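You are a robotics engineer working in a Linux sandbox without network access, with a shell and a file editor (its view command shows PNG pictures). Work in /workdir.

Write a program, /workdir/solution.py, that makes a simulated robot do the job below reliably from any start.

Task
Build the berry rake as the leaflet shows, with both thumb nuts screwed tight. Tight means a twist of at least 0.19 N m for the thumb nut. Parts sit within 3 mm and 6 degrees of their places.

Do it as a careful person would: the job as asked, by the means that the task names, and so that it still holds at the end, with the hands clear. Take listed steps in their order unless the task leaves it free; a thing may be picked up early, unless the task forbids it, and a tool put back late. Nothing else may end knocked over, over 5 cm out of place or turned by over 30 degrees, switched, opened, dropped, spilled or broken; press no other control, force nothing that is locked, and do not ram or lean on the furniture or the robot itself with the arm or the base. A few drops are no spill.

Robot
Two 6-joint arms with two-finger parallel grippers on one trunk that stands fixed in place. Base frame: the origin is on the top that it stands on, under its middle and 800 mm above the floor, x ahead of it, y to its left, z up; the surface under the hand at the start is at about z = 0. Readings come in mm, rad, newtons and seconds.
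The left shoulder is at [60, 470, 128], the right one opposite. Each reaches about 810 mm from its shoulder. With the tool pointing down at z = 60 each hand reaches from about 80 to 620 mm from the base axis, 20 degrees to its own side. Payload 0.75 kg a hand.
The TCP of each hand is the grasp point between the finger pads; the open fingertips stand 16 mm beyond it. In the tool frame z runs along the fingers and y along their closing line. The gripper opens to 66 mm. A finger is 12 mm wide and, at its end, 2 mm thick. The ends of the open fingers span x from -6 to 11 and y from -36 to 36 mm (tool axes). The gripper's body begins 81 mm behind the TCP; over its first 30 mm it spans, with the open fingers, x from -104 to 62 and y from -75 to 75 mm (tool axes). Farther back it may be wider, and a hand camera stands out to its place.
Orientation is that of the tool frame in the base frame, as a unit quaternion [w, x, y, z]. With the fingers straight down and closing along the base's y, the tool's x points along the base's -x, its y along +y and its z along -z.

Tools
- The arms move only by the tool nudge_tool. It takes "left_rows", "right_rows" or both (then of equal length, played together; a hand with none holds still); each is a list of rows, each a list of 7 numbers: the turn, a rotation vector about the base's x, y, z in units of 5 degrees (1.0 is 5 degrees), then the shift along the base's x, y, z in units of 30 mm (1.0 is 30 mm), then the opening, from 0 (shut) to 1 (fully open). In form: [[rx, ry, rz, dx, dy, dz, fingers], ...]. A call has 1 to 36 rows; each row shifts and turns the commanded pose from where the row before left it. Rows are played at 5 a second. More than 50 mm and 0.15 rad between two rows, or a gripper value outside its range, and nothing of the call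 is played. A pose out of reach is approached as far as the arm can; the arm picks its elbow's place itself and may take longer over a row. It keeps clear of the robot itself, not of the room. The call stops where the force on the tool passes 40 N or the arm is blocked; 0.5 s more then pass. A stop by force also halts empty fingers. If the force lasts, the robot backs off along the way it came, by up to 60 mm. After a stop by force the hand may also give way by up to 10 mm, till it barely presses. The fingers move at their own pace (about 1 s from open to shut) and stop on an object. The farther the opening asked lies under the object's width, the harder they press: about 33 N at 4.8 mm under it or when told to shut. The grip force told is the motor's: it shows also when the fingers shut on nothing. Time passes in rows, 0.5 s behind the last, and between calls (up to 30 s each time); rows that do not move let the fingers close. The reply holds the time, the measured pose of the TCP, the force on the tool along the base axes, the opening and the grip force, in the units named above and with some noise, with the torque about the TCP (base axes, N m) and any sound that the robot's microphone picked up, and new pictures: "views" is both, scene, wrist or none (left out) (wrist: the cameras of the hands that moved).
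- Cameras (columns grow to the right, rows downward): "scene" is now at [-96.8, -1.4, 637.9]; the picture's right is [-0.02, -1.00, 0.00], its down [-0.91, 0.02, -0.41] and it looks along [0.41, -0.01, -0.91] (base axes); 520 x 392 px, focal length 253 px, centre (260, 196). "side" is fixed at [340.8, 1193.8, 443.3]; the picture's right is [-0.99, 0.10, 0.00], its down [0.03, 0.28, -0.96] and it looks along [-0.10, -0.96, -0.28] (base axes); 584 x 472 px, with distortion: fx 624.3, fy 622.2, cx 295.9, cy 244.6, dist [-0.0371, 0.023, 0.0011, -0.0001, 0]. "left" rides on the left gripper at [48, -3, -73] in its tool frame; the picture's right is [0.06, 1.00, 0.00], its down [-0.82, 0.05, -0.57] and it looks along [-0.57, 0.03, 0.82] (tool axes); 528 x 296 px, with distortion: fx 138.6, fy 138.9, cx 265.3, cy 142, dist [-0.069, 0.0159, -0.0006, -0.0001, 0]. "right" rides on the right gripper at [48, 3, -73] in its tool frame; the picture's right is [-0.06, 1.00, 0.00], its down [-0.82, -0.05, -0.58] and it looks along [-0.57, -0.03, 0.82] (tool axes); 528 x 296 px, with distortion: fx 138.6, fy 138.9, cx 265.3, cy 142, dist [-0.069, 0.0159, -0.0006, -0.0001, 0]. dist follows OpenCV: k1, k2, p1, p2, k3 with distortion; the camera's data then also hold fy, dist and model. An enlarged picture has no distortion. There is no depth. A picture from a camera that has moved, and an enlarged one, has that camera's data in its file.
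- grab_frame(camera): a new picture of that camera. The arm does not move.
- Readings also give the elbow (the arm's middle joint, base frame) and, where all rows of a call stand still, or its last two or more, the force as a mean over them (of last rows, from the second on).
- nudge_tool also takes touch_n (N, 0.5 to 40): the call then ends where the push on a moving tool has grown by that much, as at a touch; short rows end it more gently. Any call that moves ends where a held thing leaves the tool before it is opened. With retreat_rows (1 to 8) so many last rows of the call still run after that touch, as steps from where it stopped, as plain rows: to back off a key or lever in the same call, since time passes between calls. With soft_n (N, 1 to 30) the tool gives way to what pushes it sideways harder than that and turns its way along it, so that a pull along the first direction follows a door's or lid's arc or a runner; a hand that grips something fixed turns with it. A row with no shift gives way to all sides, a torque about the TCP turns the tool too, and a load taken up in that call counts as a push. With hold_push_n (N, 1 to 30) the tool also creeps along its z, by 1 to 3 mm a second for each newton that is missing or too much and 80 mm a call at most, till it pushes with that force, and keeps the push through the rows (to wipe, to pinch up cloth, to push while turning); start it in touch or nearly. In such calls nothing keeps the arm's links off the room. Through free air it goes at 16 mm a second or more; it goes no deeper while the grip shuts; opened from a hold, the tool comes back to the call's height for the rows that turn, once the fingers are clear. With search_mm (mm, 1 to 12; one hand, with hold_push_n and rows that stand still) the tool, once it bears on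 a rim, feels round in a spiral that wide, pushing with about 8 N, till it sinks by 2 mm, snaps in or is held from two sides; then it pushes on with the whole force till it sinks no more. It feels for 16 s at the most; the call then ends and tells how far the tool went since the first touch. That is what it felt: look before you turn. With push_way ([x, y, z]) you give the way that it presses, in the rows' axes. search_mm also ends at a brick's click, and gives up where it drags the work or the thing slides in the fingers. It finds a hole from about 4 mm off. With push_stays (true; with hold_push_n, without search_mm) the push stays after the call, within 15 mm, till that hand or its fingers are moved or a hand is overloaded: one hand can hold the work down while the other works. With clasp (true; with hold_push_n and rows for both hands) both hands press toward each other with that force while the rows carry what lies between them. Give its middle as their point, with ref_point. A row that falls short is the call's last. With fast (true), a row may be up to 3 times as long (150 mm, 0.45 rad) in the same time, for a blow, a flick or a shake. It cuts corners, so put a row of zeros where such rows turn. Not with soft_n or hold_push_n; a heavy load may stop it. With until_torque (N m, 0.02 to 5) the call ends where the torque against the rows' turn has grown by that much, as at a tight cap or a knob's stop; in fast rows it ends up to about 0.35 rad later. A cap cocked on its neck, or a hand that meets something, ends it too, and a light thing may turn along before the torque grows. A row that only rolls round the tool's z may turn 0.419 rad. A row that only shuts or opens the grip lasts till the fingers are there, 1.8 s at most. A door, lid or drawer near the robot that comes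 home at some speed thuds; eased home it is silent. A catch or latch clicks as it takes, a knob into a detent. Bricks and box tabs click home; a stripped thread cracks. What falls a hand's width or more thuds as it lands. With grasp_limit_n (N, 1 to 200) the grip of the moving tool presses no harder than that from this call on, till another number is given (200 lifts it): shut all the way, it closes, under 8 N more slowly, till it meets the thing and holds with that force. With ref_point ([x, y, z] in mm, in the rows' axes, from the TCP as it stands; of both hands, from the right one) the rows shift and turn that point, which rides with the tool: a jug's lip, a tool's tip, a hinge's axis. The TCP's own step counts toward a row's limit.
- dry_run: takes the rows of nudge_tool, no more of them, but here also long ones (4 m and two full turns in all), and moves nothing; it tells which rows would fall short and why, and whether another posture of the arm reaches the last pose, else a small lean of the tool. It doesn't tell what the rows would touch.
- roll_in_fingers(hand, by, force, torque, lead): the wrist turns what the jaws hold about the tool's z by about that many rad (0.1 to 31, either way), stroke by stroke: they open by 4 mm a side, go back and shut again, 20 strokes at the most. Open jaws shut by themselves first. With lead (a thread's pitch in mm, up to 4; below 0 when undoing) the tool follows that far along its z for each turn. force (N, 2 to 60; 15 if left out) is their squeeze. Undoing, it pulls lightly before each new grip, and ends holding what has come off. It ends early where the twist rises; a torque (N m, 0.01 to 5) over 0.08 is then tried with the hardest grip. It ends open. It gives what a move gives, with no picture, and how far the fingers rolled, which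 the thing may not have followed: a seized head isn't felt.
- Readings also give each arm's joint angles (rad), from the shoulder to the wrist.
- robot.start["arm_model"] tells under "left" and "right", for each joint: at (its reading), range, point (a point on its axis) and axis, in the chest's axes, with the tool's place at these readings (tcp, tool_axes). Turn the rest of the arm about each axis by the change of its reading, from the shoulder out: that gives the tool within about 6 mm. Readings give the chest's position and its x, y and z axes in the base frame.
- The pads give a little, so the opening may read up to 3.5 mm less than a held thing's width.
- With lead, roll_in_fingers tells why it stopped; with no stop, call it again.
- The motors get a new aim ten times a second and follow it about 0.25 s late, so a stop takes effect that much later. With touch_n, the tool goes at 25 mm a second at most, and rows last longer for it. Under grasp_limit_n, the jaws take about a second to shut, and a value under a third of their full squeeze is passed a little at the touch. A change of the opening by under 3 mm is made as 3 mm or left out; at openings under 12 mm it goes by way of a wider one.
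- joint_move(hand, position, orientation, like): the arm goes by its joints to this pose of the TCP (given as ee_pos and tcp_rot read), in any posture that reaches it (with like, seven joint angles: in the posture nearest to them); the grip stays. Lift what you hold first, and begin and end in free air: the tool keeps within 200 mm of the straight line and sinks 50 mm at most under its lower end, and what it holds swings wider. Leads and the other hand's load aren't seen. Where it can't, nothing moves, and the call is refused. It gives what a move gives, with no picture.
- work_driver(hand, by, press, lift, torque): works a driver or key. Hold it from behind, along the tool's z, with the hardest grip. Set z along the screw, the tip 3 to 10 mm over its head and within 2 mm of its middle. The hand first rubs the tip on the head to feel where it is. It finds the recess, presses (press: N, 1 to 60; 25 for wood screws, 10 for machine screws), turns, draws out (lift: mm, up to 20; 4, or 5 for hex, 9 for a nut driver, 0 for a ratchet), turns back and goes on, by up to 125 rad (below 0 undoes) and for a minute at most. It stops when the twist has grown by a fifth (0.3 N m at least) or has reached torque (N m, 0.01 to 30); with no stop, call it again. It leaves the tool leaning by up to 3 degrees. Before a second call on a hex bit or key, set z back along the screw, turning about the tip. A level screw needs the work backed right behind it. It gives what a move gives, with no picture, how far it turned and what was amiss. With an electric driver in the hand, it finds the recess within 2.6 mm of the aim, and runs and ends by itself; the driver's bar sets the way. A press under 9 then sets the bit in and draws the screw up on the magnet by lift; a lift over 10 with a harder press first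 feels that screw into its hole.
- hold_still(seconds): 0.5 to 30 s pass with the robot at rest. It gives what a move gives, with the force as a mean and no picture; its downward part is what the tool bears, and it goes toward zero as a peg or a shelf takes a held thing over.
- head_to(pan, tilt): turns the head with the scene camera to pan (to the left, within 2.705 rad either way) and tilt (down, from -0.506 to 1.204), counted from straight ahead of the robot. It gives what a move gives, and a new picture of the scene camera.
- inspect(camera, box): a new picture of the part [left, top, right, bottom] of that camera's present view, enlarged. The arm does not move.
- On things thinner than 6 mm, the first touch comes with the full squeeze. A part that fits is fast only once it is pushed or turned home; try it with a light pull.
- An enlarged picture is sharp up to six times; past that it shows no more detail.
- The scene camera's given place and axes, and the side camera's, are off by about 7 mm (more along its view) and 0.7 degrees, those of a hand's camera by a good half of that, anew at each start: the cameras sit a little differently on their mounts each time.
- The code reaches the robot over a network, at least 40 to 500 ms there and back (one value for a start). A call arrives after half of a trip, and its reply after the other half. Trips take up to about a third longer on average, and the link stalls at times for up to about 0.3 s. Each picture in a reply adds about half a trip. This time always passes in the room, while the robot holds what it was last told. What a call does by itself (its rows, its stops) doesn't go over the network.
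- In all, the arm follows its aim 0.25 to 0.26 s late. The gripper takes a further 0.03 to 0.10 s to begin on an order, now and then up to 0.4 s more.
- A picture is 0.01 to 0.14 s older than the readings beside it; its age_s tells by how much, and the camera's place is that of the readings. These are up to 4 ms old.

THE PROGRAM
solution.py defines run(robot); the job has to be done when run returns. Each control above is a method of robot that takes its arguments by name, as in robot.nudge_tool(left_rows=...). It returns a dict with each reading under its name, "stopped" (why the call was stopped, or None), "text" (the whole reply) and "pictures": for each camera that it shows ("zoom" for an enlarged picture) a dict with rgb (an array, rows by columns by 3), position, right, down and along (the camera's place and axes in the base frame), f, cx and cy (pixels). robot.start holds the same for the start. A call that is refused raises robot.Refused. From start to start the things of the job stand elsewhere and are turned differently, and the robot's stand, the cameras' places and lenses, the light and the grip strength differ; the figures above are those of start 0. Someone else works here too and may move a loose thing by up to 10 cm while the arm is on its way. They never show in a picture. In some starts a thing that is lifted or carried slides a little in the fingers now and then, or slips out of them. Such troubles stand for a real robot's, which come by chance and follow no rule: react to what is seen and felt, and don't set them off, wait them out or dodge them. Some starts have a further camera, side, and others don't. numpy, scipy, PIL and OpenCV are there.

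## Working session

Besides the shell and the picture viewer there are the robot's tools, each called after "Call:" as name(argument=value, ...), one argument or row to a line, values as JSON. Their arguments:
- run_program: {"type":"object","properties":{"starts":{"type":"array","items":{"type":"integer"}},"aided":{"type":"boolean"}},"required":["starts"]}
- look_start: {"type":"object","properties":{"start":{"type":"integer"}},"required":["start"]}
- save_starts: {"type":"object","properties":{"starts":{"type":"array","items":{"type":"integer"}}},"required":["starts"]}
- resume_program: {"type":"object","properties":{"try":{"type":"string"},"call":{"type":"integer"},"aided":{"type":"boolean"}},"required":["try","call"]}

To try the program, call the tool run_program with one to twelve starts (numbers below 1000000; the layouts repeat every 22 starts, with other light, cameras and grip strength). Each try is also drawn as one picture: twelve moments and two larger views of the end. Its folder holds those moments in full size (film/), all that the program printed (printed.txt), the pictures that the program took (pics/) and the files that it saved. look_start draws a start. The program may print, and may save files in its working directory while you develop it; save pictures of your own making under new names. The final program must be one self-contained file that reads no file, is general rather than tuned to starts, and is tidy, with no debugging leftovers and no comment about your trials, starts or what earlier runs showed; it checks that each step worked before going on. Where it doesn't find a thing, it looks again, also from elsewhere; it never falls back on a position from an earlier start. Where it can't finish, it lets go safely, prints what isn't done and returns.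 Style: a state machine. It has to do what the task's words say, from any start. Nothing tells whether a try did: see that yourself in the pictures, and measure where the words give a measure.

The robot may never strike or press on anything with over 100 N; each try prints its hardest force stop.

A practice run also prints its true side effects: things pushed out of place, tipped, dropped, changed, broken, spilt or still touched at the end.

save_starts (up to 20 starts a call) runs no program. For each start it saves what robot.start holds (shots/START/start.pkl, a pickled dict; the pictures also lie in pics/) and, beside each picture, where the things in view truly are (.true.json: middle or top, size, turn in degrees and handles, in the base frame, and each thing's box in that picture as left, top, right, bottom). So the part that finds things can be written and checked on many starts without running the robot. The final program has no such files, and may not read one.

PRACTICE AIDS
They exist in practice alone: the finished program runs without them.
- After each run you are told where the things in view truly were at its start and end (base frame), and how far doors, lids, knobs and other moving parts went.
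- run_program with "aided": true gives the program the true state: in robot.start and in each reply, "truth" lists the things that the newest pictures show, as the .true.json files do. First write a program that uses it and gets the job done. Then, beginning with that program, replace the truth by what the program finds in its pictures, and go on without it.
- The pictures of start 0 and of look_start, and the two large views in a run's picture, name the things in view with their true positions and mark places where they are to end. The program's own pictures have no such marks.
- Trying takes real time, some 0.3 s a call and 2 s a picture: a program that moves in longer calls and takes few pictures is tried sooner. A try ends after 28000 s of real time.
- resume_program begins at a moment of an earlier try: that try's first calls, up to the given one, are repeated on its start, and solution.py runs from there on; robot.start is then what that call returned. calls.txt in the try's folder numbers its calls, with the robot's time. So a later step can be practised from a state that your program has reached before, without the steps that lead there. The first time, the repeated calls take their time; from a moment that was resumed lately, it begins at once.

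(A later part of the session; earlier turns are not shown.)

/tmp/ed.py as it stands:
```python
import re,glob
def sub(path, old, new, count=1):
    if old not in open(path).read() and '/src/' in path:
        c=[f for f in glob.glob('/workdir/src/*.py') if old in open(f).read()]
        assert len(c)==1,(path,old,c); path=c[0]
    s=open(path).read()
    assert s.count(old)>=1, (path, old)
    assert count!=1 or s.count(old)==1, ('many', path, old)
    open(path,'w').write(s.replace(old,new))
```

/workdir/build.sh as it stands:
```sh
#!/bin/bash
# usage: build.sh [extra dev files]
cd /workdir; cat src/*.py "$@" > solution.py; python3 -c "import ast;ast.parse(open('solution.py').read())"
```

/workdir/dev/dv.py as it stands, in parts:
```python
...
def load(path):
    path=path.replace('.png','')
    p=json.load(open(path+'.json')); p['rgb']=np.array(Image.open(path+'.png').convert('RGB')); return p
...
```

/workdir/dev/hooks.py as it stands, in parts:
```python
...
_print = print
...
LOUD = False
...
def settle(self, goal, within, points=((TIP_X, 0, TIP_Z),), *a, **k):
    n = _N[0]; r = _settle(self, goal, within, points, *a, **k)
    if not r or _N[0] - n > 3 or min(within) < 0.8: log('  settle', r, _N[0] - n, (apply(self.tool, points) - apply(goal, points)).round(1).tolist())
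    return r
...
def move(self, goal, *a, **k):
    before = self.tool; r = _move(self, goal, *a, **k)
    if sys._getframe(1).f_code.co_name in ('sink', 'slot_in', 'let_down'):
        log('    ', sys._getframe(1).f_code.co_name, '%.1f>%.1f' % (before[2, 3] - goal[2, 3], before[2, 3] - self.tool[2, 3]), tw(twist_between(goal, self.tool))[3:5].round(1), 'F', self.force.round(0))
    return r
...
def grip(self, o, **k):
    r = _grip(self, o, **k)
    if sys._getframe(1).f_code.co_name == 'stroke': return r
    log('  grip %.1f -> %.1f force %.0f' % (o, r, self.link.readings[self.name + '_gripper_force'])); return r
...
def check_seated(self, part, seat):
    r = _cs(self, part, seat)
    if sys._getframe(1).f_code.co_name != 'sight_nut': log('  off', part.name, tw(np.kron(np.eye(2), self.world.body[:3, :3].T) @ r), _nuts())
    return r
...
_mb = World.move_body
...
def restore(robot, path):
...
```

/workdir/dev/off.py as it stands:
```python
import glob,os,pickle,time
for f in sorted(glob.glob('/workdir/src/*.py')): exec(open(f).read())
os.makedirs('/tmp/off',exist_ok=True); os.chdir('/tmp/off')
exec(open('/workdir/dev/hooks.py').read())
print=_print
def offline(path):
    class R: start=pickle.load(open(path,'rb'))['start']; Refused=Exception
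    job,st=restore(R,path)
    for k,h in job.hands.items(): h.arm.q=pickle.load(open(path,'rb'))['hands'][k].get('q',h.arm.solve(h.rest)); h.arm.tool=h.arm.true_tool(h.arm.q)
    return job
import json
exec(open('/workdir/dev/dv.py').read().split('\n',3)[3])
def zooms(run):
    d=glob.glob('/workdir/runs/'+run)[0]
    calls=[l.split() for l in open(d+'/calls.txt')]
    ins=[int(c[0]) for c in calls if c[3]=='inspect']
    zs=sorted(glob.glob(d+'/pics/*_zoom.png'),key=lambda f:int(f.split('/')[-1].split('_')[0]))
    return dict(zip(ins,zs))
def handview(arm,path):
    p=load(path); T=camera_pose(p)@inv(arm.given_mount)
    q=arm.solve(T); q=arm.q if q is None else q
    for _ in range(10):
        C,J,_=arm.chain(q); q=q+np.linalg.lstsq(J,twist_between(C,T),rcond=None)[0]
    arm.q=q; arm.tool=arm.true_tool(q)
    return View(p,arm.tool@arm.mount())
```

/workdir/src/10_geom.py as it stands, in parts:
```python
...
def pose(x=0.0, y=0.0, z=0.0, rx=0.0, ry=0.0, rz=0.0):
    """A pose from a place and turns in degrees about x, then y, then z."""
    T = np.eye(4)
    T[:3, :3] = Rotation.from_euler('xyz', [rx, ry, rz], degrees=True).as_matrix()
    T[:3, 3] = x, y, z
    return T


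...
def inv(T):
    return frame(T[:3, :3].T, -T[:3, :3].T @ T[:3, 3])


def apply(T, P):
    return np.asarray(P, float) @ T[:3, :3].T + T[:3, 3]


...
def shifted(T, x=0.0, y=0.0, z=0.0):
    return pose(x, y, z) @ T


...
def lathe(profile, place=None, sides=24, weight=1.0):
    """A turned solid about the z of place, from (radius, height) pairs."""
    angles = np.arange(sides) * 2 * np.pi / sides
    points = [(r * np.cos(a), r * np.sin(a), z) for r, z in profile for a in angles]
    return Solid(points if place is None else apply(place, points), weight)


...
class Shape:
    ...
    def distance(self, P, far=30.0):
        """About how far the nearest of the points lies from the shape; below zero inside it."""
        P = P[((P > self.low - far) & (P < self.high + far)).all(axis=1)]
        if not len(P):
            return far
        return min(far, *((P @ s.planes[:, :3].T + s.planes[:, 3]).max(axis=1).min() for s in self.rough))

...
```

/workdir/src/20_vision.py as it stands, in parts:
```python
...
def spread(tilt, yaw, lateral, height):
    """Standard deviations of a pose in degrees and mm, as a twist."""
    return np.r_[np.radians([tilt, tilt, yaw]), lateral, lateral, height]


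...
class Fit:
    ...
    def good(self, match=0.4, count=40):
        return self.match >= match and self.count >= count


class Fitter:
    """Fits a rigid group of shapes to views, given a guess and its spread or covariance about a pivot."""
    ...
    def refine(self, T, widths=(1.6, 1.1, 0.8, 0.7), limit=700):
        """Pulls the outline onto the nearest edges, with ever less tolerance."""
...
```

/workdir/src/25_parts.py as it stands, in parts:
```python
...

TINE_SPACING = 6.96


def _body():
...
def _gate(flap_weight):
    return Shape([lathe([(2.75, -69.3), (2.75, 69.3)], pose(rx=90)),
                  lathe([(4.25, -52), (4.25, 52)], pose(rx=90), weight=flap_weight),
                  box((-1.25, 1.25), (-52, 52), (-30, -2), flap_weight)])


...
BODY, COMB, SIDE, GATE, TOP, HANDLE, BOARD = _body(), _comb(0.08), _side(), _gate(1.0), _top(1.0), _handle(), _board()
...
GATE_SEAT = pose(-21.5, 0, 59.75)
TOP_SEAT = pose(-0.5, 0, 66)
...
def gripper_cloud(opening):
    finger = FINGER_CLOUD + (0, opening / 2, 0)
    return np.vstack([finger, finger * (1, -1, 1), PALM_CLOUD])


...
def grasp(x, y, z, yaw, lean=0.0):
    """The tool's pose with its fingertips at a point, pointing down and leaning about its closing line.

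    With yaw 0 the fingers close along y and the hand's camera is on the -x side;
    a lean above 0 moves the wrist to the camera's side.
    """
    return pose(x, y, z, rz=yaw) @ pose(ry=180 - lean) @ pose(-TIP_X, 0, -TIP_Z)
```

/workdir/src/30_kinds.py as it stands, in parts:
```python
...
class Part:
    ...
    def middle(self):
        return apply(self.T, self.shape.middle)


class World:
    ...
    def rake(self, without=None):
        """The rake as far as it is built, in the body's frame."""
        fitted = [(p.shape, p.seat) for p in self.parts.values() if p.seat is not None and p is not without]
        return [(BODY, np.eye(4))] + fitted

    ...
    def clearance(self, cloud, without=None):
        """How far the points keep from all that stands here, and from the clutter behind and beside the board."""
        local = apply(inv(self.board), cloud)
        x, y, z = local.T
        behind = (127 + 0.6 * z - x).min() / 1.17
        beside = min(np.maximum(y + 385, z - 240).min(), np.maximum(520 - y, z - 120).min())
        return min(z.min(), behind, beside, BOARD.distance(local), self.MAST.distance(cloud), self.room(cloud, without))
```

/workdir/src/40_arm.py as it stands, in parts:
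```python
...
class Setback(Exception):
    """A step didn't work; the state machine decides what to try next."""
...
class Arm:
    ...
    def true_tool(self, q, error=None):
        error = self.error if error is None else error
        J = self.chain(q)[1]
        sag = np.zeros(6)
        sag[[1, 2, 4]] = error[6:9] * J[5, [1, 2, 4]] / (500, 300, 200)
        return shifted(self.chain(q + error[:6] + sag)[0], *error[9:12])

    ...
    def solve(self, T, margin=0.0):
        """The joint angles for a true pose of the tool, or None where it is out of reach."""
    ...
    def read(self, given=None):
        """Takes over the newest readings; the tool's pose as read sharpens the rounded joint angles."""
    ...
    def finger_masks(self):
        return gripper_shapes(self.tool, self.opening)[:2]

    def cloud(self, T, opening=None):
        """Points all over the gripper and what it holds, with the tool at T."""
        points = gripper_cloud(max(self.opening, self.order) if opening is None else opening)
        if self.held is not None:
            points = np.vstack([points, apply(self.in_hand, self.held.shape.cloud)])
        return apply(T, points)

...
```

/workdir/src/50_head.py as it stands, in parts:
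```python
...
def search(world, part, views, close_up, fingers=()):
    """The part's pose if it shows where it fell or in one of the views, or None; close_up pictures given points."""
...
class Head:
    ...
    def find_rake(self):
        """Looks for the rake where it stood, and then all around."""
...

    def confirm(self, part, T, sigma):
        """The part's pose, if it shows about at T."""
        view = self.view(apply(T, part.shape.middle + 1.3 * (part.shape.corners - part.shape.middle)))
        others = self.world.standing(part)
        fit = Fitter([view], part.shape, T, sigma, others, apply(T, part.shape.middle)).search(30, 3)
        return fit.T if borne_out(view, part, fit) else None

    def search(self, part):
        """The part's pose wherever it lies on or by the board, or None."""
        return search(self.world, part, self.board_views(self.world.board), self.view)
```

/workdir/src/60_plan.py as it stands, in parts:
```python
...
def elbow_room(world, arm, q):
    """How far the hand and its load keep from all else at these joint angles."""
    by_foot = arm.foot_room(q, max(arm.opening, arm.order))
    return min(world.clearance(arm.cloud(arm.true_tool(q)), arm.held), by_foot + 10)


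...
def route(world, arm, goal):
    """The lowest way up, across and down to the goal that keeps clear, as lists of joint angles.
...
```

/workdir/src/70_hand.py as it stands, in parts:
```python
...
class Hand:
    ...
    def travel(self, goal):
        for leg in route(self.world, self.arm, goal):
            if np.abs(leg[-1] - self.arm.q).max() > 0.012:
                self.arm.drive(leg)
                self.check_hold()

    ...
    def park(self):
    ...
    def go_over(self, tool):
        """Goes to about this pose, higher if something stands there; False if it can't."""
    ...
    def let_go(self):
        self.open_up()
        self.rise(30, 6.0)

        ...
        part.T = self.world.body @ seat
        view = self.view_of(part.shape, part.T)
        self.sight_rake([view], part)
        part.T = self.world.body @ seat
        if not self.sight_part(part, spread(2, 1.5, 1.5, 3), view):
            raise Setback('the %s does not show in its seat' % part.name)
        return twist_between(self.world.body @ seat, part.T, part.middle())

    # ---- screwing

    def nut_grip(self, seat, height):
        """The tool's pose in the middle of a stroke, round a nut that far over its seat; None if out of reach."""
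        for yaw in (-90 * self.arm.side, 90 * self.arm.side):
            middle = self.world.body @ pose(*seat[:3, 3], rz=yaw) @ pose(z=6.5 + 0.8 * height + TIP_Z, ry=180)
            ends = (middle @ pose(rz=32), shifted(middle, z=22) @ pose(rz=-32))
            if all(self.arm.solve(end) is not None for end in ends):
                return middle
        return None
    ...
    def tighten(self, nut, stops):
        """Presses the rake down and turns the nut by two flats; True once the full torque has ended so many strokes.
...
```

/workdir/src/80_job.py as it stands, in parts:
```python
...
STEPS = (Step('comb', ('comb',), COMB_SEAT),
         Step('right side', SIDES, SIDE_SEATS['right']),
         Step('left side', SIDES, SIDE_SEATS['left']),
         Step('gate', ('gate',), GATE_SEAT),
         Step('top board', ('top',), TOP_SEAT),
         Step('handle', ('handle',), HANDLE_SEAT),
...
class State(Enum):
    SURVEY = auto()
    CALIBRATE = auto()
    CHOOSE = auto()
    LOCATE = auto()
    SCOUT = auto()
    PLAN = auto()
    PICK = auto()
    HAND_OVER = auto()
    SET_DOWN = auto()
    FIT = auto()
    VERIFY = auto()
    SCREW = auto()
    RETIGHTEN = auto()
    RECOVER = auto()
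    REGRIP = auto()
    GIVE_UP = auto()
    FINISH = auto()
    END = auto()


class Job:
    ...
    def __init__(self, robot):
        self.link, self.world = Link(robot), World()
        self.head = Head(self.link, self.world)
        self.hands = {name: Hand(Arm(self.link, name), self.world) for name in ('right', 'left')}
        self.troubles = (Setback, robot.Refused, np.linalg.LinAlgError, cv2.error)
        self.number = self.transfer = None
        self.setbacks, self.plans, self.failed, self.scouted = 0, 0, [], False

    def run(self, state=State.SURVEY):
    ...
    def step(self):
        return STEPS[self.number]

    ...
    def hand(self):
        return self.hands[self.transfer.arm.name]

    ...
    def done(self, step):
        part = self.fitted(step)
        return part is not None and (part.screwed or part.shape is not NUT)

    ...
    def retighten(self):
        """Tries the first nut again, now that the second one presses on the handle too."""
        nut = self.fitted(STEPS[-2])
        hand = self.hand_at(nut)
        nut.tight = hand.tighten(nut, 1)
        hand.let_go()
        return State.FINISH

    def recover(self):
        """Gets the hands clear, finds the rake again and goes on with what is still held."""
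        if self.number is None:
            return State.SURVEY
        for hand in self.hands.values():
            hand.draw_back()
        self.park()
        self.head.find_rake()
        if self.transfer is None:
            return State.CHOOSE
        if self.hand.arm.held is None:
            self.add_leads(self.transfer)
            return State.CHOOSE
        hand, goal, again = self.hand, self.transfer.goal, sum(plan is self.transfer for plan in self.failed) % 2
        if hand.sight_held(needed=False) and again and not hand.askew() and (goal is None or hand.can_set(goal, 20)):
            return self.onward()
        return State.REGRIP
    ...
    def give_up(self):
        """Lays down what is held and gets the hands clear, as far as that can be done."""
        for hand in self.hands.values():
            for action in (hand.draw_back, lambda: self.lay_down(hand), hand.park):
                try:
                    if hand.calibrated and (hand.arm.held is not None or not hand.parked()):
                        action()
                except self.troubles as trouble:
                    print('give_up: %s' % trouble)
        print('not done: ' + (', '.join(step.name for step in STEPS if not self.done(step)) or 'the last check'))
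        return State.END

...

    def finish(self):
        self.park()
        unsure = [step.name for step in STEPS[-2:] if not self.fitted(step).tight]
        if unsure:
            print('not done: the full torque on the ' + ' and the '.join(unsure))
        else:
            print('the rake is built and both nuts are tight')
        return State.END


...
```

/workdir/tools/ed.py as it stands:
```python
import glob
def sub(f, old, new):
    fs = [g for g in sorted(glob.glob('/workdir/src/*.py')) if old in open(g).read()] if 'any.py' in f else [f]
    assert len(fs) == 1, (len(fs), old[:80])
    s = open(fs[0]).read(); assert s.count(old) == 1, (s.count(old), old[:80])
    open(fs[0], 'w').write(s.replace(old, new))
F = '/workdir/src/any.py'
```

```bash
cd /workdir && cat > dev/x5.py <<'EOF'


def gate_by_head(job):
    world = job.world; gate = world.parts['gate']
    view = job.head.view(apply(world.body, [(x, y, z) for x in (-70, 40) for y in (-85, 85) for z in (10, 70)]))
    seat = gate.seat
    f = Fitter([view], world.rake(gate), world.body, spread(0.5, 1.5, 3, 1), [(GATE, gate.T)], apply(world.body, (0, 0, 40))).search(30)
    sides = [(s, T) for s, T in world.rake(gate) if s is SIDE]
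    others = [(s, f.T @ T) for s, T in world.rake() if s is not SIDE]
    f2 = Fitter([view], sides, f.T, spread(0.2, .3, .6, .3), others, apply(world.body, (-20, 0, 50))).refine(f.T)
    T = f.T @ seat; sig = np.r_[np.radians([.3, 3, .4]), .6, 4, .4]
    g = Fitter([view], GATE, T, sig, [(s, f.T @ P) for s, P in world.rake(gate)], apply(T, GATE.middle), T).search(30)
    return 'head %.2f / %.2f +- %.2f m %.2f n %d' % ((inv(f.T) @ g.T)[1, 3], (inv(f2.T) @ g.T)[1, 3], np.linalg.inv(g.evidence + np.diag(sig ** -2.0))[4, 4] ** .5, g.match, g.count)
EOF
cat > dev/x6.py <<'EOF'


def run(robot):
    job, state = restore(robot, STATE)
    world = job.world; hand = job.hands['right']; gate = world.parts['gate']
    if world.parts['top'].seat is None:
        for look in (grasp(-21, 0, 100, 0), grasp(-45, 0, 95, 0), grasp(-21, 0, 100, 180), grasp(-21, 0, 110, 45)):
            if hand.go_over(world.body @ look):
                _print('hand', hand.check_seated(gate, gate.seat)[3:])
    job.park()
    for _ in range(2): _print(gate_by_head(job))
EOF
echo "STATE='/workdir/runs/043_start119/state_238.pkl'" > /tmp/st.py; ./build.sh dev/hooks.py dev/x5.py dev/x6.py /tmp/st.py
```

```text
(no output)
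```

Call:
resume_program(
  try="043_start119",
  call=238,
)

```text
start 119: the program ran to its end; ended at 337 s after 19 calls; force stops 0; side effects: none; picture: runs/047_start119/film.png
truly, at the start (base frame, mm): steel comb middle [263.0, -55.0, 20.0], turned -90.0 degrees; red side middle [383.0, 35.0, 41.0], turned -90.0 degrees; red side middle [328.0, 35.0, 41.0], turned -90.0 degrees; blue gate middle [223.0, -355.0, 30.0], turned -90.0 degrees; top board middle [363.0, -377.0, 28.0], turned -90.0 degrees; rake handle middle [346.0, -505.0, 42.0], turned 0.0 degrees; thumb nut middle [169.0, 51.0, 13.0], turned -109.0 degrees; thumb nut middle [233.0, 167.0, 8.0], turned -20.0 degrees; rake body middle [330.0, -205.0, 62.0], turned -90.0 degrees; berry rake leaflet middle [525.0, -305.0, 133.0], turned -90.0 degrees; rake parts board middle [298.0, -205.0, 15.0], turned -90.0 degrees; pouch top middle [519.0, 193.0, 127.0]; mycorrhizae pouch middle [459.0, 228.0, 54.0], turned -121.0 degrees; worm castings sack middle [643.0, 79.0, 106.0], turned -125.0 degrees; small spray bottle middle [270.0, -635.0, 112.0], turned 110.0 degrees; ball of twine middle [322.0, 367.0, 35.0], turned -90.0 degrees
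truly, at the end (base frame, mm): steel comb middle [245.0, -202.0, 30.0], turned -90.0 degrees; red side middle [291.0, -137.0, 51.0], turned 0.0 degrees; red side middle [291.0, -268.0, 51.0], turned 0.0 degrees; blue gate middle [302.0, -201.0, 60.0], turned -90.0 degrees; top board middle [363.0, -377.0, 28.0], turned -90.0 degrees; rake handle middle [346.0, -505.0, 42.0], turned 0.0 degrees; thumb nut middle [169.0, 51.0, 13.0], turned -109.0 degrees; thumb nut middle [233.0, 167.0, 8.0], turned -20.0 degrees; small spray bottle middle [270.0, -635.0, 112.0], turned 110.0 degrees; potting scoop middle [213.0, 382.0, 21.0], turned -94.0 degrees; ball of twine middle [322.0, 367.0, 35.0], turned -90.0 degrees; plant label middle [328.0, 485.0, 1.0], turned -90.0 degrees; measuring jug middle [475.0, 490.0, 73.0], turned 0.0 degrees; rake body middle [324.0, -203.0, 62.0], turned -90.0 degrees; rake parts board middle [298.0, -205.0, 15.0], turned -90.0 degrees; berry rake leaflet middle [525.0, -305.0, 133.0], turned -90.0 degrees
hand [-0.25  1.37 -0.27]
hand [-0.93  1.36 -0.12]
hand [-0.67  1.39 -0.42]
hand [-1.05  1.2  -1.6 ]
head 1.69 / 1.56 +- 0.27 m 0.62 n 181
head 1.65 / 1.50 +- 0.26 m 0.63 n 183
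```

```bash
cd /workdir && ls runs/043_start119/state_9* runs/042_start114/state_1[23]* runs/042_start114/state_44*; tail -2 runs/042_start114/calls.txt; head -2 runs/042_start114/calls.txt; grep -n "== FINISH" runs/043_start119/log.txt runs/042_start114/log.txt
```

```text
runs/042_start114/state_1301.pkl
runs/042_start114/state_1322.pkl
runs/042_start114/state_441.pkl
runs/042_start114/state_443.pkl
runs/043_start119/state_916.pkl
1323 1879.6 s nudge_tool
1324 1883.3 s nudge_tool
1 1.4 s nudge_tool
2 4.8 s nudge_tool
runs/043_start119/log.txt:571:[916 1258] == FINISH 
runs/042_start114/log.txt:722:[1322 1878] == FINISH 
```

```bash
cd /workdir && cat > /tmp/st.py <<'EOF'
_run = run
def run(robot):
    global STATE
    c = robot.hold_still(seconds=0.5)['clock']
    STATE = '/workdir/runs/' + ('042_start114/state_441.pkl' if c < 700 else '043_start119/state_916.pkl' if c < 1400 else '042_start114/state_1322.pkl')
    _run(robot)
EOF
./build.sh dev/hooks.py dev/x5.py dev/x6.py /tmp/st.py
```

```text
(no output)
```

Call:
resume_program(
  try="042_start114",
  call=441,
)

```text
start 114: the program ran to its end; ended at 661 s after 20 calls; force stops 0; side effects: none; picture: runs/048_start114/film.png
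truly, at the start (base frame, mm): steel comb middle [263.0, 95.0, 20.0], turned -90.0 degrees; red side middle [383.0, 185.0, 41.0], turned -90.0 degrees; red side middle [328.0, 185.0, 41.0], turned -90.0 degrees; blue gate middle [223.0, -205.0, 30.0], turned -90.0 degrees; top board middle [363.0, -227.0, 28.0], turned -90.0 degrees; rake handle middle [346.0, -355.0, 42.0], turned 0.0 degrees; thumb nut middle [160.0, 129.0, 8.0], turned 149.0 degrees; thumb nut middle [278.0, 242.0, 21.0], turned -70.0 degrees; rake body middle [330.0, -55.0, 62.0], turned -90.0 degrees; rake parts board middle [298.0, -55.0, 15.0], turned -90.0 degrees; berry rake leaflet middle [525.0, -155.0, 133.0], turned -90.0 degrees; pouch top middle [519.0, 343.0, 127.0]; mycorrhizae pouch middle [459.0, 378.0, 54.0], turned -121.0 degrees; worm castings sack middle [643.0, 229.0, 106.0], turned -125.0 degrees; potting scoop middle [231.0, 488.0, 21.0], turned -85.0 degrees; sack top middle [704.0, 205.0, 332.0]
truly, at the end (base frame, mm): steel comb middle [285.0, -88.0, 30.0], turned -99.0 degrees; red side middle [340.0, -31.0, 51.0], turned -8.0 degrees; red side middle [321.0, -161.0, 51.0], turned -8.0 degrees; blue gate middle [342.0, -97.0, 60.0], turned -98.0 degrees; top board middle [357.0, -251.0, 28.0], turned -99.0 degrees; rake handle middle [346.0, -355.0, 42.0], turned 0.0 degrees; thumb nut middle [160.0, 129.0, 8.0], turned 149.0 degrees; thumb nut middle [278.0, 242.0, 21.0], turned -70.0 degrees; small spray bottle middle [270.0, -485.0, 112.0], turned 110.0 degrees; potting scoop middle [231.0, 488.0, 21.0], turned -85.0 degrees; ball of twine middle [335.0, 530.0, 35.0], turned -90.0 degrees; mycorrhizae pouch middle [459.0, 378.0, 54.0], turned -121.0 degrees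; plant label middle [328.0, 635.0, 1.0], turned -90.0 degrees; pouch top middle [519.0, 343.0, 127.0]; measuring jug middle [475.0, 640.0, 73.0], turned 0.0 degrees
hand [ 0.53  0.59 -0.28]
hand [ 1.51  0.24 -0.12]
hand [ 0.63  0.49 -0.39]
hand [0.73 0.53 0.02]
head 0.70 / 0.70 +- 0.19 m 0.75 n 179
head 0.68 / 0.69 +- 0.18 m 0.75 n 180
```

Call:
resume_program(
  try="042_start114",
  call=1322,
)

```text
start 114: the program ran to its end; ended at 1886 s after 5 calls; force stops 0; side effects: none; picture: runs/049_start114/film.png
truly, at the start (base frame, mm): steel comb middle [263.0, 95.0, 20.0], turned -90.0 degrees; red side middle [383.0, 185.0, 41.0], turned -90.0 degrees; red side middle [328.0, 185.0, 41.0], turned -90.0 degrees; blue gate middle [223.0, -205.0, 30.0], turned -90.0 degrees; top board middle [363.0, -227.0, 28.0], turned -90.0 degrees; rake handle middle [346.0, -355.0, 42.0], turned 0.0 degrees; thumb nut middle [160.0, 129.0, 8.0], turned 149.0 degrees; thumb nut middle [278.0, 242.0, 21.0], turned -70.0 degrees; rake body middle [330.0, -55.0, 62.0], turned -90.0 degrees; rake parts board middle [298.0, -55.0, 15.0], turned -90.0 degrees; berry rake leaflet middle [525.0, -155.0, 133.0], turned -90.0 degrees; pouch top middle [519.0, 343.0, 127.0]; mycorrhizae pouch middle [459.0, 378.0, 54.0], turned -121.0 degrees; worm castings sack middle [643.0, 229.0, 106.0], turned -125.0 degrees; potting scoop middle [231.0, 488.0, 21.0], turned -85.0 degrees; sack top middle [704.0, 205.0, 332.0]
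truly, at the end (base frame, mm): steel comb middle [286.0, -69.0, 30.0], turned -107.0 degrees; red side middle [348.0, -20.0, 51.0], turned -16.0 degrees; red side middle [311.0, -145.0, 51.0], turned -16.0 degrees; blue gate middle [342.0, -83.0, 60.0], turned -107.0 degrees; top board middle [361.0, -91.0, 84.0], turned -106.0 degrees; rake handle middle [375.0, -95.0, 118.0], turned -106.0 degrees; thumb nut middle [389.0, -48.0, 103.0], turned -75.0 degrees; thumb nut middle [361.0, -144.0, 102.0], turned -157.0 degrees; small spray bottle middle [270.0, -485.0, 112.0], turned 110.0 degrees; potting scoop middle [231.0, 488.0, 21.0], turned -85.0 degrees; ball of twine middle [335.0, 530.0, 35.0], turned -90.0 degrees; mycorrhizae pouch middle [459.0, 378.0, 54.0], turned -121.0 degrees; plant label middle [328.0, 635.0, 1.0], turned -90.0 degrees; pouch top middle [519.0, 343.0, 127.0]; measuring jug middle [475.0, 640.0, 73.0], turned 0.0 degrees
head 3.12 / 3.14 +- 0.25 m 0.73 n 106
head 3.15 / 3.18 +- 0.24 m 0.74 n 106
```

Call:
resume_program(
  try="043_start119",
  call=916,
)

```text
start 119: the program crashed; ended at 1271 s after 2 calls; force stops 0; side effects: none; picture: runs/050_start119/film.png
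truly, at the start (base frame, mm): steel comb middle [263.0, -55.0, 20.0], turned -90.0 degrees; red side middle [383.0, 35.0, 41.0], turned -90.0 degrees; red side middle [328.0, 35.0, 41.0], turned -90.0 degrees; blue gate middle [223.0, -355.0, 30.0], turned -90.0 degrees; top board middle [363.0, -377.0, 28.0], turned -90.0 degrees; rake handle middle [346.0, -505.0, 42.0], turned 0.0 degrees; thumb nut middle [169.0, 51.0, 13.0], turned -109.0 degrees; thumb nut middle [233.0, 167.0, 8.0], turned -20.0 degrees; rake body middle [330.0, -205.0, 62.0], turned -90.0 degrees; berry rake leaflet middle [525.0, -305.0, 133.0], turned -90.0 degrees; rake parts board middle [298.0, -205.0, 15.0], turned -90.0 degrees; pouch top middle [519.0, 193.0, 127.0]; mycorrhizae pouch middle [459.0, 228.0, 54.0], turned -121.0 degrees; worm castings sack middle [643.0, 79.0, 106.0], turned -125.0 degrees; small spray bottle middle [270.0, -635.0, 112.0], turned 110.0 degrees; ball of twine middle [322.0, 367.0, 35.0], turned -90.0 degrees
truly, at the end (base frame, mm): steel comb middle [241.0, -186.0, 30.0], turned -93.0 degrees; red side middle [290.0, -122.0, 51.0], turned -3.0 degrees; red side middle [283.0, -252.0, 51.0], turned -3.0 degrees; blue gate middle [299.0, -184.0, 60.0], turned -93.0 degrees; top board middle [319.0, -189.0, 84.0], turned -93.0 degrees; rake handle middle [334.0, -190.0, 118.0], turned -93.0 degrees; thumb nut middle [337.0, -140.0, 103.0], turned -177.0 degrees; thumb nut middle [332.0, -240.0, 103.0], turned -100.0 degrees; rake body middle [320.0, -189.0, 62.0], turned -93.0 degrees; rake parts board middle [298.0, -205.0, 15.0], turned -90.0 degrees; berry rake leaflet middle [525.0, -305.0, 133.0], turned -90.0 degrees; potting scoop middle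 [213.0, 382.0, 21.0], turned -94.0 degrees; ball of twine middle [322.0, 367.0, 35.0], turned -90.0 degrees; plant label middle [328.0, 485.0, 1.0], turned -90.0 degrees; measuring jug middle [475.0, 490.0, 73.0], turned 0.0 degrees; small spray bottle middle [270.0, -635.0, 112.0], turned 110.0 degrees
Traceback (most recent call last):
  File "solution.py", line 2815, in run
    _run(robot)
    ~~~~^^^^^^^
  File "solution.py", line 2808, in run
    job.park()
    ~~~~~~~~^^
  File "solution.py", line 2340, in park
    hand.park()
    ~~~~~~~~~^^
  File "solution.py", line 1716, in park
    return self.travel(self.rest)
           ~~~~~~~~~~~^^^^^^^^^^^
  File "solution.py", line 1689, in travel
    self.arm.drive(leg)
    ~~~~~~~~~~~~~~^^^^^
  File "solution.py", line 2665, in drive
    q0, aim0, s0 = self.q, self.aim, self.slack; r = _drive(self, path, chosen, *a, **k)
                                                     ~~~~~~^^^^^^^^^^^^^^^^^^^^^^^^^^^^^
  File "solution.py", line 1124, in drive
    reply = self.send(poses, **options)
  File "solution.py", line 1099, in send
    raise Setback('the %s arm has not followed' % self.name)
<run_path>.Setback: the right arm has not followed
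```

```bash
cd /workdir && cat > /tmp/e4.py <<'EOF'
exec(open('/workdir/tools/ed.py').read())
sub(F, '''    def confirm(self, part, T, sigma):
''', '''    def gate_offset(self):
        """How far the gate in the rake has slid along its axle, to the left."""
        world, gate = self.world, self.world.parts['gate']
        view = self.view(apply(world.body, list(product((-70, 40), (-85, 85), (10, 70)))))
        rest = Fitter([view], world.rake(gate), world.body, spread(0.5, 1.5, 3, 1), [(GATE, gate.T)]).search(30)
        T, hiding = rest.T @ gate.seat, [(shape, rest.T @ seat) for shape, seat in world.rake(gate)]
        sigma = np.r_[np.radians([0.3, 3, 0.4]), 0.6, 4, 0.4]
        fit = Fitter([view], GATE, T, sigma, hiding, axes=T).search(30)
        if not (rest.good(0.35, 100) and fit.good()):
            raise Setback('the gate does not show in the rake')
        return (inv(rest.T) @ fit.T)[1, 3]

    def confirm(self, part, T, sigma):
''')
sub(F, '''    # ---- screwing
''', '''    def axle_touch(self, end):
        """The tool's pose in the body's frame for pushing that end of the gate's axle flush; None if none serves.

        The shut fingertips reach in under the top board, and their edge spans the notch.
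        """
        for lean, swing, yaw in product((62, 55, 70), (0, -20, 20, -40), (0, 180)):
            touch = shifted(GATE_SEAT, 0, 69.3 * end, -1.7) @ pose(rx=-lean * end, ry=swing) @ grasp(0, 0, 0, yaw)
            postures = [self.arm.solve(self.world.body @ shifted(touch, 0, out * end, up), 5.0)
                        for out, up in ((20, 0), (0, 0), (20, 50))]
            if all(q is not None for q in postures) and elbow_room(self.world, self.arm, postures[0]) > 15:
                return touch
        return None

    def push_axle(self, end):
        """Pushes the end of the gate's axle that stands out back in, till it is flush with the side."""
        arm, world, touch = self.arm, self.world, self.axle_touch(end)
        gate, body = world.parts['gate'], world.body
        arm.order = 0
        self.travel(body @ shifted(touch, y=20 * end))
        for out, sigma in ((11, spread(2, 2, 5, 5)), (6, spread(1, 1, 1.5, 1.5))):
            fit = Fitter([arm.view()], world.rake(gate), body, sigma, arm.finger_masks(), arm.tool[:3, 3]).search(100)
            if not fit.good(0.38, 60):
                raise Setback('the rake does not show beside the fingers')
            body = fit.T
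            arm.settle(body @ shifted(touch, y=out * end), (1, 1, 0.7))
        arm.settle(body @ touch, (1.5, 0.4, 1), tries=6)
        arm.move(body @ shifted(touch, y=20 * end), 8.0)

    # ---- screwing
''')
sub(F, '''    RETIGHTEN = auto()
''', '''    RETIGHTEN = auto()
    CENTRE_GATE = auto()
''')
sub(F, '''        nut.tight = hand.tighten(nut, 1)
        hand.let_go()
        return State.FINISH
''', '''        nut.tight = hand.tighten(nut, 1)
        hand.let_go()
        return State.CENTRE_GATE

    def centre_gate(self):
        """The gate is free to slide along its axle; if it has, it is pushed back to the middle."""
        self.park()
        self.head.find_rake()
        off = self.head.gate_offset()
        print('the gate hangs %.1f mm off the middle' % abs(off))
        if abs(off) < 1.5 + 0.2 * self.pushes:
            return State.FINISH
        end = np.sign(off)
        able = [hand for hand in self.hands.values() if hand.axle_touch(end) is not None]
        if self.pushes == 6 or not able:
            return State.GIVE_UP
        self.pushes += 1
        max(able, key=lambda hand: hand.arm.side * end).push_axle(end)
        return State.CENTRE_GATE
''')
sub(F, '''        self.setbacks, self.plans, self.failed, self.scouted = 0, 0, [], False
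''', '''        self.setbacks = self.plans = self.pushes = 0
        self.failed, self.scouted = [], False
''')
sub(F, '''        print('not done: ' + (', '.join(step.name for step in STEPS if not self.done(step)) or 'the last check'))
''', '''        left = [step.name for step in STEPS if not self.done(step)]
        print('not done: ' + (', '.join(left) or 'the last check of the nuts and the gate'))
''')
sub(F, '''    def finish(self):
        self.park()
''', '''    def finish(self):
''')
EOF
python3 /tmp/e4.py; cat > dev/ax.py <<'EOF'
exec(open('/workdir/dev/off.py').read())
job=offline('/workdir/runs/042_start114/state_1322.pkl'); world=job.world
for yb in (-55,-155,-255):
  world.board=pose(298,yb,0)
  for dx,dy,yaw in ((0,0,0),(0,15,-8),(35,-30,-17),(-25,30,-40),(20,-20,15)):
    _mb(world,pose(330+dx,yb+dy,13,rz=yaw)); out=[]
    for end in (1,-1):
        for h in job.hands.values():
            t=h.axle_touch(end)
            if t is None: out.append('-'); continue
            cl=apply(t,gripper_cloud(0))
            try: route(world,h.arm,world.body@shifted(t,y=20*end)); ok=''
            except Setback: ok='NOWAY'
            out.append('%s%s z%s top %.1f side %.1f q%s'%(h.arm.name[0],ok,t[:3,2].round(1),TOP.distance(apply(inv(TOP_SEAT),cl)),np.abs(cl[:,1]).min()-69.45,h.arm.solve(world.body@t)[3:].round(1)))
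    print(yb,dx,dy,yaw,out)
EOF
python3 dev/ax.py; python3 - <<'EOF'
import pickle
print(pickle.load(open('/workdir/runs/042_start114/state_1322.pkl','rb'))['start']['arm_model']['left']['range'])
EOF
```

```text
-55 0 0 0 ['-', '-', '-', '-']
-55 0 15 -8 ['-', '-', '-', '-']
-55 35 -30 -17 ['-', '-', '-', '-']
-55 -25 30 -40 ['-', '-', '-', '-']
-55 20 -20 15 ['-', '-', '-', '-']
-155 0 0 0 ['-', '-', '-', '-']
-155 0 15 -8 ['-', '-', '-', '-']
-155 35 -30 -17 ['-', '-', '-', '-']
-155 -25 30 -40 ['-', '-', '-', '-']
-155 20 -20 15 ['-', '-', '-', '-']
-255 0 0 0 ['-', '-', '-', '-']
-255 0 15 -8 ['-', '-', '-', '-']
-255 35 -30 -17 ['-', '-', '-', '-']
-255 -25 30 -40 ['-', '-', '-', '-']
-255 20 -20 15 ['-', '-', '-', '-']
[[-3.05433, 3.05433], [-1.81514, 1.22173], [0.0, 0.0], [0.03491, 3.10669], [-3.05433, 3.05433], [-1.8326, 2.19911], [-3.05433, 3.05433]]
```

```bash
cd /workdir && cat > dev/ax2.py <<'EOF'
exec(open('/workdir/dev/off.py').read())
job=offline('/workdir/runs/042_start114/state_1322.pkl'); world=job.world
for yb in (-55,-255):
    world.board=pose(298,yb,0); _mb(world,pose(330,yb,13))
    for end in (1,-1):
      for h in job.hands.values():
        out=[]
        for lean, swing, yaw in product((62,50,40), (0, -20, 20, -40,40), (0, 180)):
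            t = shifted(GATE_SEAT, 0, 69.3 * end, -1.7) @ pose(rx=-lean * end, ry=swing) @ grasp(0, 0, 0, yaw)
            qs=[h.arm.solve(world.body@shifted(t,0,o*end,u),5) for o,u in ((20,0),(0,0),(20,50))]
            if qs[0] is not None: out.append('%d/%d/%d:%s c%.0f q4 %.1f'%(lean,swing,yaw,''.join('01'[q is not None] for q in qs),elbow_room(world,h.arm,qs[0]),qs[0][4]))
        print(yb,end,h.arm.name,h.arm.opening,out)
EOF
python3 dev/ax2.py
```

```text
-55 1 right 66.0 []
-55 1 left 66.0 ['62/0/0:111 c11 q4 0.7', '62/0/180:111 c11 q4 0.7', '62/-20/0:111 c8 q4 0.6', '62/-20/180:111 c8 q4 0.6', '62/20/0:111 c8 q4 0.9', '62/20/180:111 c8 q4 0.9', '62/-40/0:111 c8 q4 0.7', '62/-40/180:111 c7 q4 0.7', '62/40/0:111 c2 q4 1.1', '50/0/0:111 c7 q4 0.6', '50/0/180:110 c7 q4 0.6', '50/-20/0:111 c5 q4 0.3', '50/-20/180:111 c5 q4 0.3', '50/20/0:111 c4 q4 0.9', '50/40/0:111 c-2 q4 1.1', '50/40/180:111 c-2 q4 1.1', '40/0/0:111 c3 q4 0.6', '40/0/180:111 c3 q4 0.6', '40/20/0:111 c0 q4 0.9', '40/20/180:111 c0 q4 0.9', '40/-40/180:110 c2 q4 0.3', '40/40/0:111 c-5 q4 1.2', '40/40/180:111 c-5 q4 1.2']
-55 -1 right 66.0 ['62/0/0:111 c11 q4 0.9', '62/0/180:111 c11 q4 0.9', '62/-20/0:111 c8 q4 0.8', '62/-20/180:111 c8 q4 0.8', '62/20/0:111 c8 q4 1.1', '62/20/180:111 c8 q4 1.1', '62/-40/0:111 c8 q4 0.9', '62/-40/180:111 c7 q4 0.9', '62/40/0:111 c2 q4 1.3', '50/0/0:111 c7 q4 0.8', '50/0/180:111 c7 q4 0.7', '50/-20/0:111 c5 q4 0.5', '50/-20/180:111 c5 q4 0.5', '50/20/0:111 c4 q4 1.0', '50/-40/0:111 c5 q4 0.5', '50/-40/180:111 c5 q4 0.6', '50/40/0:111 c-2 q4 1.3', '40/0/0:111 c3 q4 0.7', '40/-20/0:111 c2 q4 0.3', '40/-20/180:110 c2 q4 0.3', '40/20/0:111 c0 q4 1.0', '40/40/0:111 c-5 q4 1.3', '40/40/180:111 c-5 q4 1.3']
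-55 -1 left 66.0 []
-255 1 right 66.0 ['62/-40/0:110 c8 q4 2.1', '62/-40/180:110 c7 q4 2.1', '50/0/0:110 c7 q4 2.1', '50/0/180:110 c7 q4 2.1', '50/-20/0:111 c5 q4 2.0', '50/-20/180:111 c5 q4 1.9', '50/-40/0:111 c5 q4 1.9', '50/-40/180:111 c5 q4 1.9', '40/0/0:111 c3 q4 1.9', '40/0/180:111 c3 q4 1.9', '40/-20/0:111 c2 q4 1.8', '40/-20/180:111 c2 q4 1.8', '40/20/0:110 c0 q4 2.1', '40/20/180:110 c0 q4 2.1', '40/-40/0:111 c2 q4 1.7', '40/-40/180:111 c2 q4 1.7']
-255 1 left 66.0 ['62/0/0:111 c11 q4 0.5', '62/0/180:100 c11 q4 0.4', '62/-20/0:101 c8 q4 0.3', '62/-20/180:100 c8 q4 0.3', '62/20/0:111 c8 q4 0.7', '62/20/180:111 c8 q4 0.7', '62/40/0:111 c2 q4 0.9', '62/40/180:111 c2 q4 0.9', '50/0/0:111 c7 q4 0.6', '50/0/180:111 c7 q4 0.5', '50/-20/0:111 c5 q4 0.3', '50/20/0:111 c4 q4 0.8', '50/20/180:111 c4 q4 0.8', '50/40/0:111 c-2 q4 1.1', '50/40/180:111 c-2 q4 1.1', '40/0/0:111 c3 q4 0.8', '40/0/180:111 c3 q4 0.8', '40/-20/0:111 c2 q4 0.5', '40/-20/180:111 c2 q4 0.5', '40/20/0:101 c0 q4 1.1', '40/20/180:101 c0 q4 1.1', '40/-40/0:111 c2 q4 0.4', '40/-40/180:111 c2 q4 0.4']
-255 -1 right 66.0 ['62/0/0:111 c11 q4 1.3', '62/0/180:111 c11 q4 1.3', '62/-20/0:111 c8 q4 1.3', '62/-20/180:111 c8 q4 1.3', '62/20/0:111 c8 q4 1.4', '62/20/180:111 c8 q4 1.4', '62/-40/0:111 c8 q4 1.3', '62/-40/180:111 c-9 q4 1.3', '62/40/0:111 c2 q4 1.6', '62/40/180:111 c2 q4 1.6', '50/0/0:111 c7 q4 1.2', '50/0/180:111 c7 q4 1.2', '50/-20/0:111 c5 q4 1.1', '50/-20/180:111 c5 q4 1.1', '50/20/0:111 c4 q4 1.4', '50/20/180:111 c4 q4 1.4', '50/-40/0:111 c5 q4 1.0', '50/-40/180:111 c-7 q4 1.0', '50/40/0:111 c-2 q4 1.6', '50/40/180:100 c-2 q4 1.6', '40/0/0:111 c3 q4 1.1', '40/0/180:111 c3 q4 1.1', '40/-20/0:111 c2 q4 0.9', '40/-20/180:111 c2 q4 0.9', '40/20/0:111 c0 q4 1.3', '40/20/180:110 c0 q4 1.3', '40/-40/0:111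 c2 q4 0.8', '40/-40/180:111 c-6 q4 0.8', '40/40/0:111 c-5 q4 1.6']
-255 -1 left 66.0 []
```

```bash
cd /workdir && cat > /tmp/e5.py <<'EOF'
exec(open('/workdir/tools/ed.py').read())
sub(F, '''        """The tool's pose in the body's frame for pushing that end of the gate's axle flush; None if none serves.

        The shut fingertips reach in under the top board, and their edge spans the notch.
        """
        for lean, swing, yaw in product((62, 55, 70), (0, -20, 20, -40), (0, 180)):
            touch = shifted(GATE_SEAT, 0, 69.3 * end, -1.7) @ pose(rx=-lean * end, ry=swing) @ grasp(0, 0, 0, yaw)
            postures = [self.arm.solve(self.world.body @ shifted(touch, 0, out * end, up), 5.0)
                        for out, up in ((20, 0), (0, 0), (20, 50))]
            if all(q is not None for q in postures) and elbow_room(self.world, self.arm, postures[0]) > 15:
                return touch
        return None

    def push_axle(self, end):
        """Pushes the end of the gate's axle that stands out back in, till it is flush with the side."""
        arm, world, touch = self.arm, self.world, self.axle_touch(end)
        gate, body = world.parts['gate'], world.body
        arm.order = 0
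''', '''        """The tool's pose, in the body's frame, that holds this hand's end of the gate's axle flush with the side.

        The shut fingertips reach in under the top board, and their edge spans the notch.
        """
        arm, world, end = self.arm, self.world, self.arm.side
        for lean, swing, yaw in product((66, 58, 74), (0, 20, -20, 40), (0, 180)):
            touch = shifted(GATE_SEAT, 0, AXLE_END * end, -1.5) @ pose(rx=-lean * end, ry=swing) @ grasp(0, 0, 0, yaw)
            way = [world.body @ shifted(touch, 0, out * end, up) for out, up in ((20, 0), (20, 50), (0, 0))]
            if all(arm.solve(T, 5.0) is not None for T in way) and world.clearance(arm.cloud(way[0], 0)) > 12:
                return touch
        raise Setback("the gate's axle is out of reach")

    def push_axle(self):
        """Pushes the gate's axle back in where it stands out toward this hand."""
        arm, world, touch = self.arm, self.world, self.axle_touch()
        gate, body, end = world.parts['gate'], world.body, arm.side
        arm.grip(0)
''')
sub(F, "def axle_touch(self, end):", "def axle_touch(self):")
sub(F, '''        end = np.sign(off)
        able = [hand for hand in self.hands.values() if hand.axle_touch(end) is not None]
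        if self.pushes == 6 or not able:
            return State.GIVE_UP
        self.pushes += 1
        max(able, key=lambda hand: hand.arm.side * end).push_axle(end)
''', '''        if self.pushes == 6:
            return State.GIVE_UP
        self.pushes += 1
        self.hands['left' if off > 0 else 'right'].push_axle()
''')
sub(F, "TINE_SPACING = 6.96\n", "TINE_SPACING = 6.96\nAXLE_END = 69.3\n")
sub(F, "lathe([(2.75, -69.3), (2.75, 69.3)], pose(rx=90))", "lathe([(2.75, -AXLE_END), (2.75, AXLE_END)], pose(rx=90))")
EOF
python3 /tmp/e5.py; cat > dev/ax.py <<'EOF'
exec(open('/workdir/dev/off.py').read())
job=offline('/workdir/runs/042_start114/state_1322.pkl'); world=job.world
for yb in (-55,-155,-255):
  world.board=pose(298,yb,0)
  for dx,dy,yaw in ((0,0,0),(0,15,-8),(35,-30,-17),(-25,30,-40),(20,-20,15)):
    _mb(world,pose(330+dx,yb+dy,13,rz=yaw)); out=[]
    for h in job.hands.values():
            a=h.arm; a.opening=a.order=0; a.q=a.solve(h.rest); a.tool=a.true_tool(a.q); end=a.side
            try: t=h.axle_touch()
            except Setback: out.append('-'); continue
            cl=apply(t,gripper_cloud(0))
            try: route(world,h.arm,world.body@shifted(t,y=20*end)); ok=''
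            except Setback: ok='NOWAY'
            out.append('%s%s z%s top %.1f side %.1f q%s'%(h.arm.name[0],ok,t[:3,2].round(1),TOP.distance(apply(inv(TOP_SEAT),cl)),np.abs(cl[:,1]).min()-69.45,h.arm.solve(world.body@t)[3:].round(1)))
    print(yb,dx,dy,yaw,out)
EOF
python3 dev/ax.py; cat > dev/x4.py <<'EOF'


def run(robot):
    global LOUD; LOUD = True
    job, state = restore(robot, '/workdir/runs/042_start114/state_1322.pkl')
    job.run(State.CENTRE_GATE)
EOF
./build.sh dev/hooks.py dev/x4.py
```

```text
-55 0 0 0 ['r z[ 0.   0.9 -0.4] top 1.9 side -0.6 q[ 1.8  1.  -0.9]', 'l z[ 0.  -0.9 -0.4] top 1.9 side -0.6 q[ 2.   0.8 -0.9]']
-55 0 15 -8 ['r z[ 0.   0.9 -0.4] top 1.9 side -0.6 q[ 2.1  0.8 -1. ]', 'l z[ 0.  -0.9 -0.4] top 1.9 side -0.6 q[ 1.8  0.9 -0.8]']
-55 35 -30 -17 ['r z[ 0.   0.9 -0.4] top 1.9 side -0.6 q[ 2.2  0.8 -1.1]', 'l z[-0.  -0.9 -0.4] top 1.9 side -0.6 q[1.5 1.  2.6]']
-55 -25 30 -40 ['r z[ 0.   0.9 -0.4] top 1.9 side -0.6 q[-2.4  0.7 -2. ]', 'l z[ 0.2 -0.8 -0.5] top 1.0 side -0.7 q[ 1.3  1.2 -1. ]']
-55 20 -20 15 ['r z[-0.   0.9 -0.4] top 1.9 side -0.6 q[1.4 1.2 2.4]', 'l z[ 0.  -0.9 -0.4] top 1.9 side -0.6 q[ 2.6  0.5 -1.2]']
-155 0 0 0 ['r z[ 0.   0.9 -0.4] top 1.9 side -0.6 q[ 1.5  1.1 -1. ]', 'l z[ 0.  -0.9 -0.4] top 1.9 side -0.6 q[ 2.   0.6 -0.7]']
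-155 0 15 -8 ['r z[ 0.   0.9 -0.4] top 1.9 side -0.6 q[ 1.8  1.  -1. ]', 'l z[ 0.  -0.9 -0.4] top 1.9 side -0.6 q[ 1.8  0.8 -0.6]']
-155 35 -30 -17 ['r z[ 0.   0.9 -0.4] top 1.9 side -0.6 q[ 1.8  1.  -1.1]', 'l z[-0.  -0.9 -0.4] top 1.9 side -0.6 q[1.4 0.9 2.8]']
-155 -25 30 -40 ['r z[ 0.   0.9 -0.4] top 1.9 side -0.6 q[-2.7  0.8 -1.8]', 'l z[ 0.2 -0.8 -0.5] top 1.0 side -0.7 q[ 1.3  1.1 -0.7]']
-155 20 -20 15 ['r z[-0.   0.9 -0.4] top 1.9 side -0.6 q[1.2 1.4 2.3]', 'l z[ 0.  -0.9 -0.4] top 1.9 side -0.6 q[ 2.6  0.4 -1.1]']
-255 0 0 0 ['r z[ 0.   0.9 -0.4] top 1.9 side -0.6 q[ 1.2  1.3 -1. ]', 'l z[ 0.  -0.9 -0.4] top 1.9 side -0.6 q[ 1.7  0.5 -0.3]']
-255 0 15 -8 ['r z[ 0.   0.9 -0.4] top 1.9 side -0.6 q[ 1.4  1.2 -1. ]', 'l z[ 0.  -0.9 -0.4] top 1.9 side -0.6 q[ 1.6  0.7 -0.3]']
-255 35 -30 -17 ['r z[ 0.   0.9 -0.4] top 1.9 side -0.6 q[ 1.4  1.2 -1. ]', 'l z[ 0.2 -0.8 -0.5] top 1.0 side -0.7 q[ 1.   0.7 -0. ]']
-255 -25 30 -40 ['-', 'l z[ 0.2 -0.8 -0.5] top 1.0 side -0.7 q[ 1.1  1.1 -0.4]']
-255 20 -20 15 ['r z[-0.   0.9 -0.4] top 1.9 side -0.6 q[0.9 1.5 2.2]', 'l z[-0.1 -0.9 -0.4] top 1.9 side -0.6 q[1.8 0.3 0.1]']
```

Call:
resume_program(
  try="042_start114",
  call=1322,
)

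```text
start 114: the program ran to its end; ended at 1920 s after 24 calls; force stops 0; side effects: none; picture: runs/051_start114/film.png
truly, at the start (base frame, mm): steel comb middle [263.0, 95.0, 20.0], turned -90.0 degrees; red side middle [383.0, 185.0, 41.0], turned -90.0 degrees; red side middle [328.0, 185.0, 41.0], turned -90.0 degrees; blue gate middle [223.0, -205.0, 30.0], turned -90.0 degrees; top board middle [363.0, -227.0, 28.0], turned -90.0 degrees; rake handle middle [346.0, -355.0, 42.0], turned 0.0 degrees; thumb nut middle [160.0, 129.0, 8.0], turned 149.0 degrees; thumb nut middle [278.0, 242.0, 21.0], turned -70.0 degrees; rake body middle [330.0, -55.0, 62.0], turned -90.0 degrees; rake parts board middle [298.0, -55.0, 15.0], turned -90.0 degrees; berry rake leaflet middle [525.0, -155.0, 133.0], turned -90.0 degrees; pouch top middle [519.0, 343.0, 127.0]; mycorrhizae pouch middle [459.0, 378.0, 54.0], turned -121.0 degrees; worm castings sack middle [643.0, 229.0, 106.0], turned -125.0 degrees; potting scoop middle [231.0, 488.0, 21.0], turned -85.0 degrees; sack top middle [704.0, 205.0, 332.0]
truly, at the end (base frame, mm): steel comb middle [286.0, -69.0, 30.0], turned -107.0 degrees; red side middle [348.0, -20.0, 51.0], turned -16.0 degrees; red side middle [311.0, -145.0, 51.0], turned -16.0 degrees; blue gate middle [341.0, -86.0, 60.0], turned -107.0 degrees; top board middle [360.0, -92.0, 84.0], turned -106.0 degrees; rake handle middle [375.0, -96.0, 118.0], turned -106.0 degrees; thumb nut middle [389.0, -48.0, 103.0], turned -75.0 degrees; thumb nut middle [361.0, -144.0, 102.0], turned -157.0 degrees; small spray bottle middle [270.0, -485.0, 112.0], turned 110.0 degrees; potting scoop middle [231.0, 488.0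, 21.0], turned -85.0 degrees; ball of twine middle [335.0, 530.0, 35.0], turned -90.0 degrees; mycorrhizae pouch middle [459.0, 378.0, 54.0], turned -121.0 degrees; plant label middle [328.0, 635.0, 1.0], turned -90.0 degrees; pouch top middle [519.0, 343.0, 127.0]; measuring jug middle [475.0, 640.0, 73.0], turned 0.0 degrees
truly, parts that move: small spray bottle trigger turns from 0 (shut) to 20 (open) degrees: -0 at the start, -0 to -0 on the way, -0 at the end
[1326] the gate hangs 3.1 mm off the middle
[1346] the gate hangs 0.2 mm off the middle
[1346] the rake is built and both nuts are tight
```

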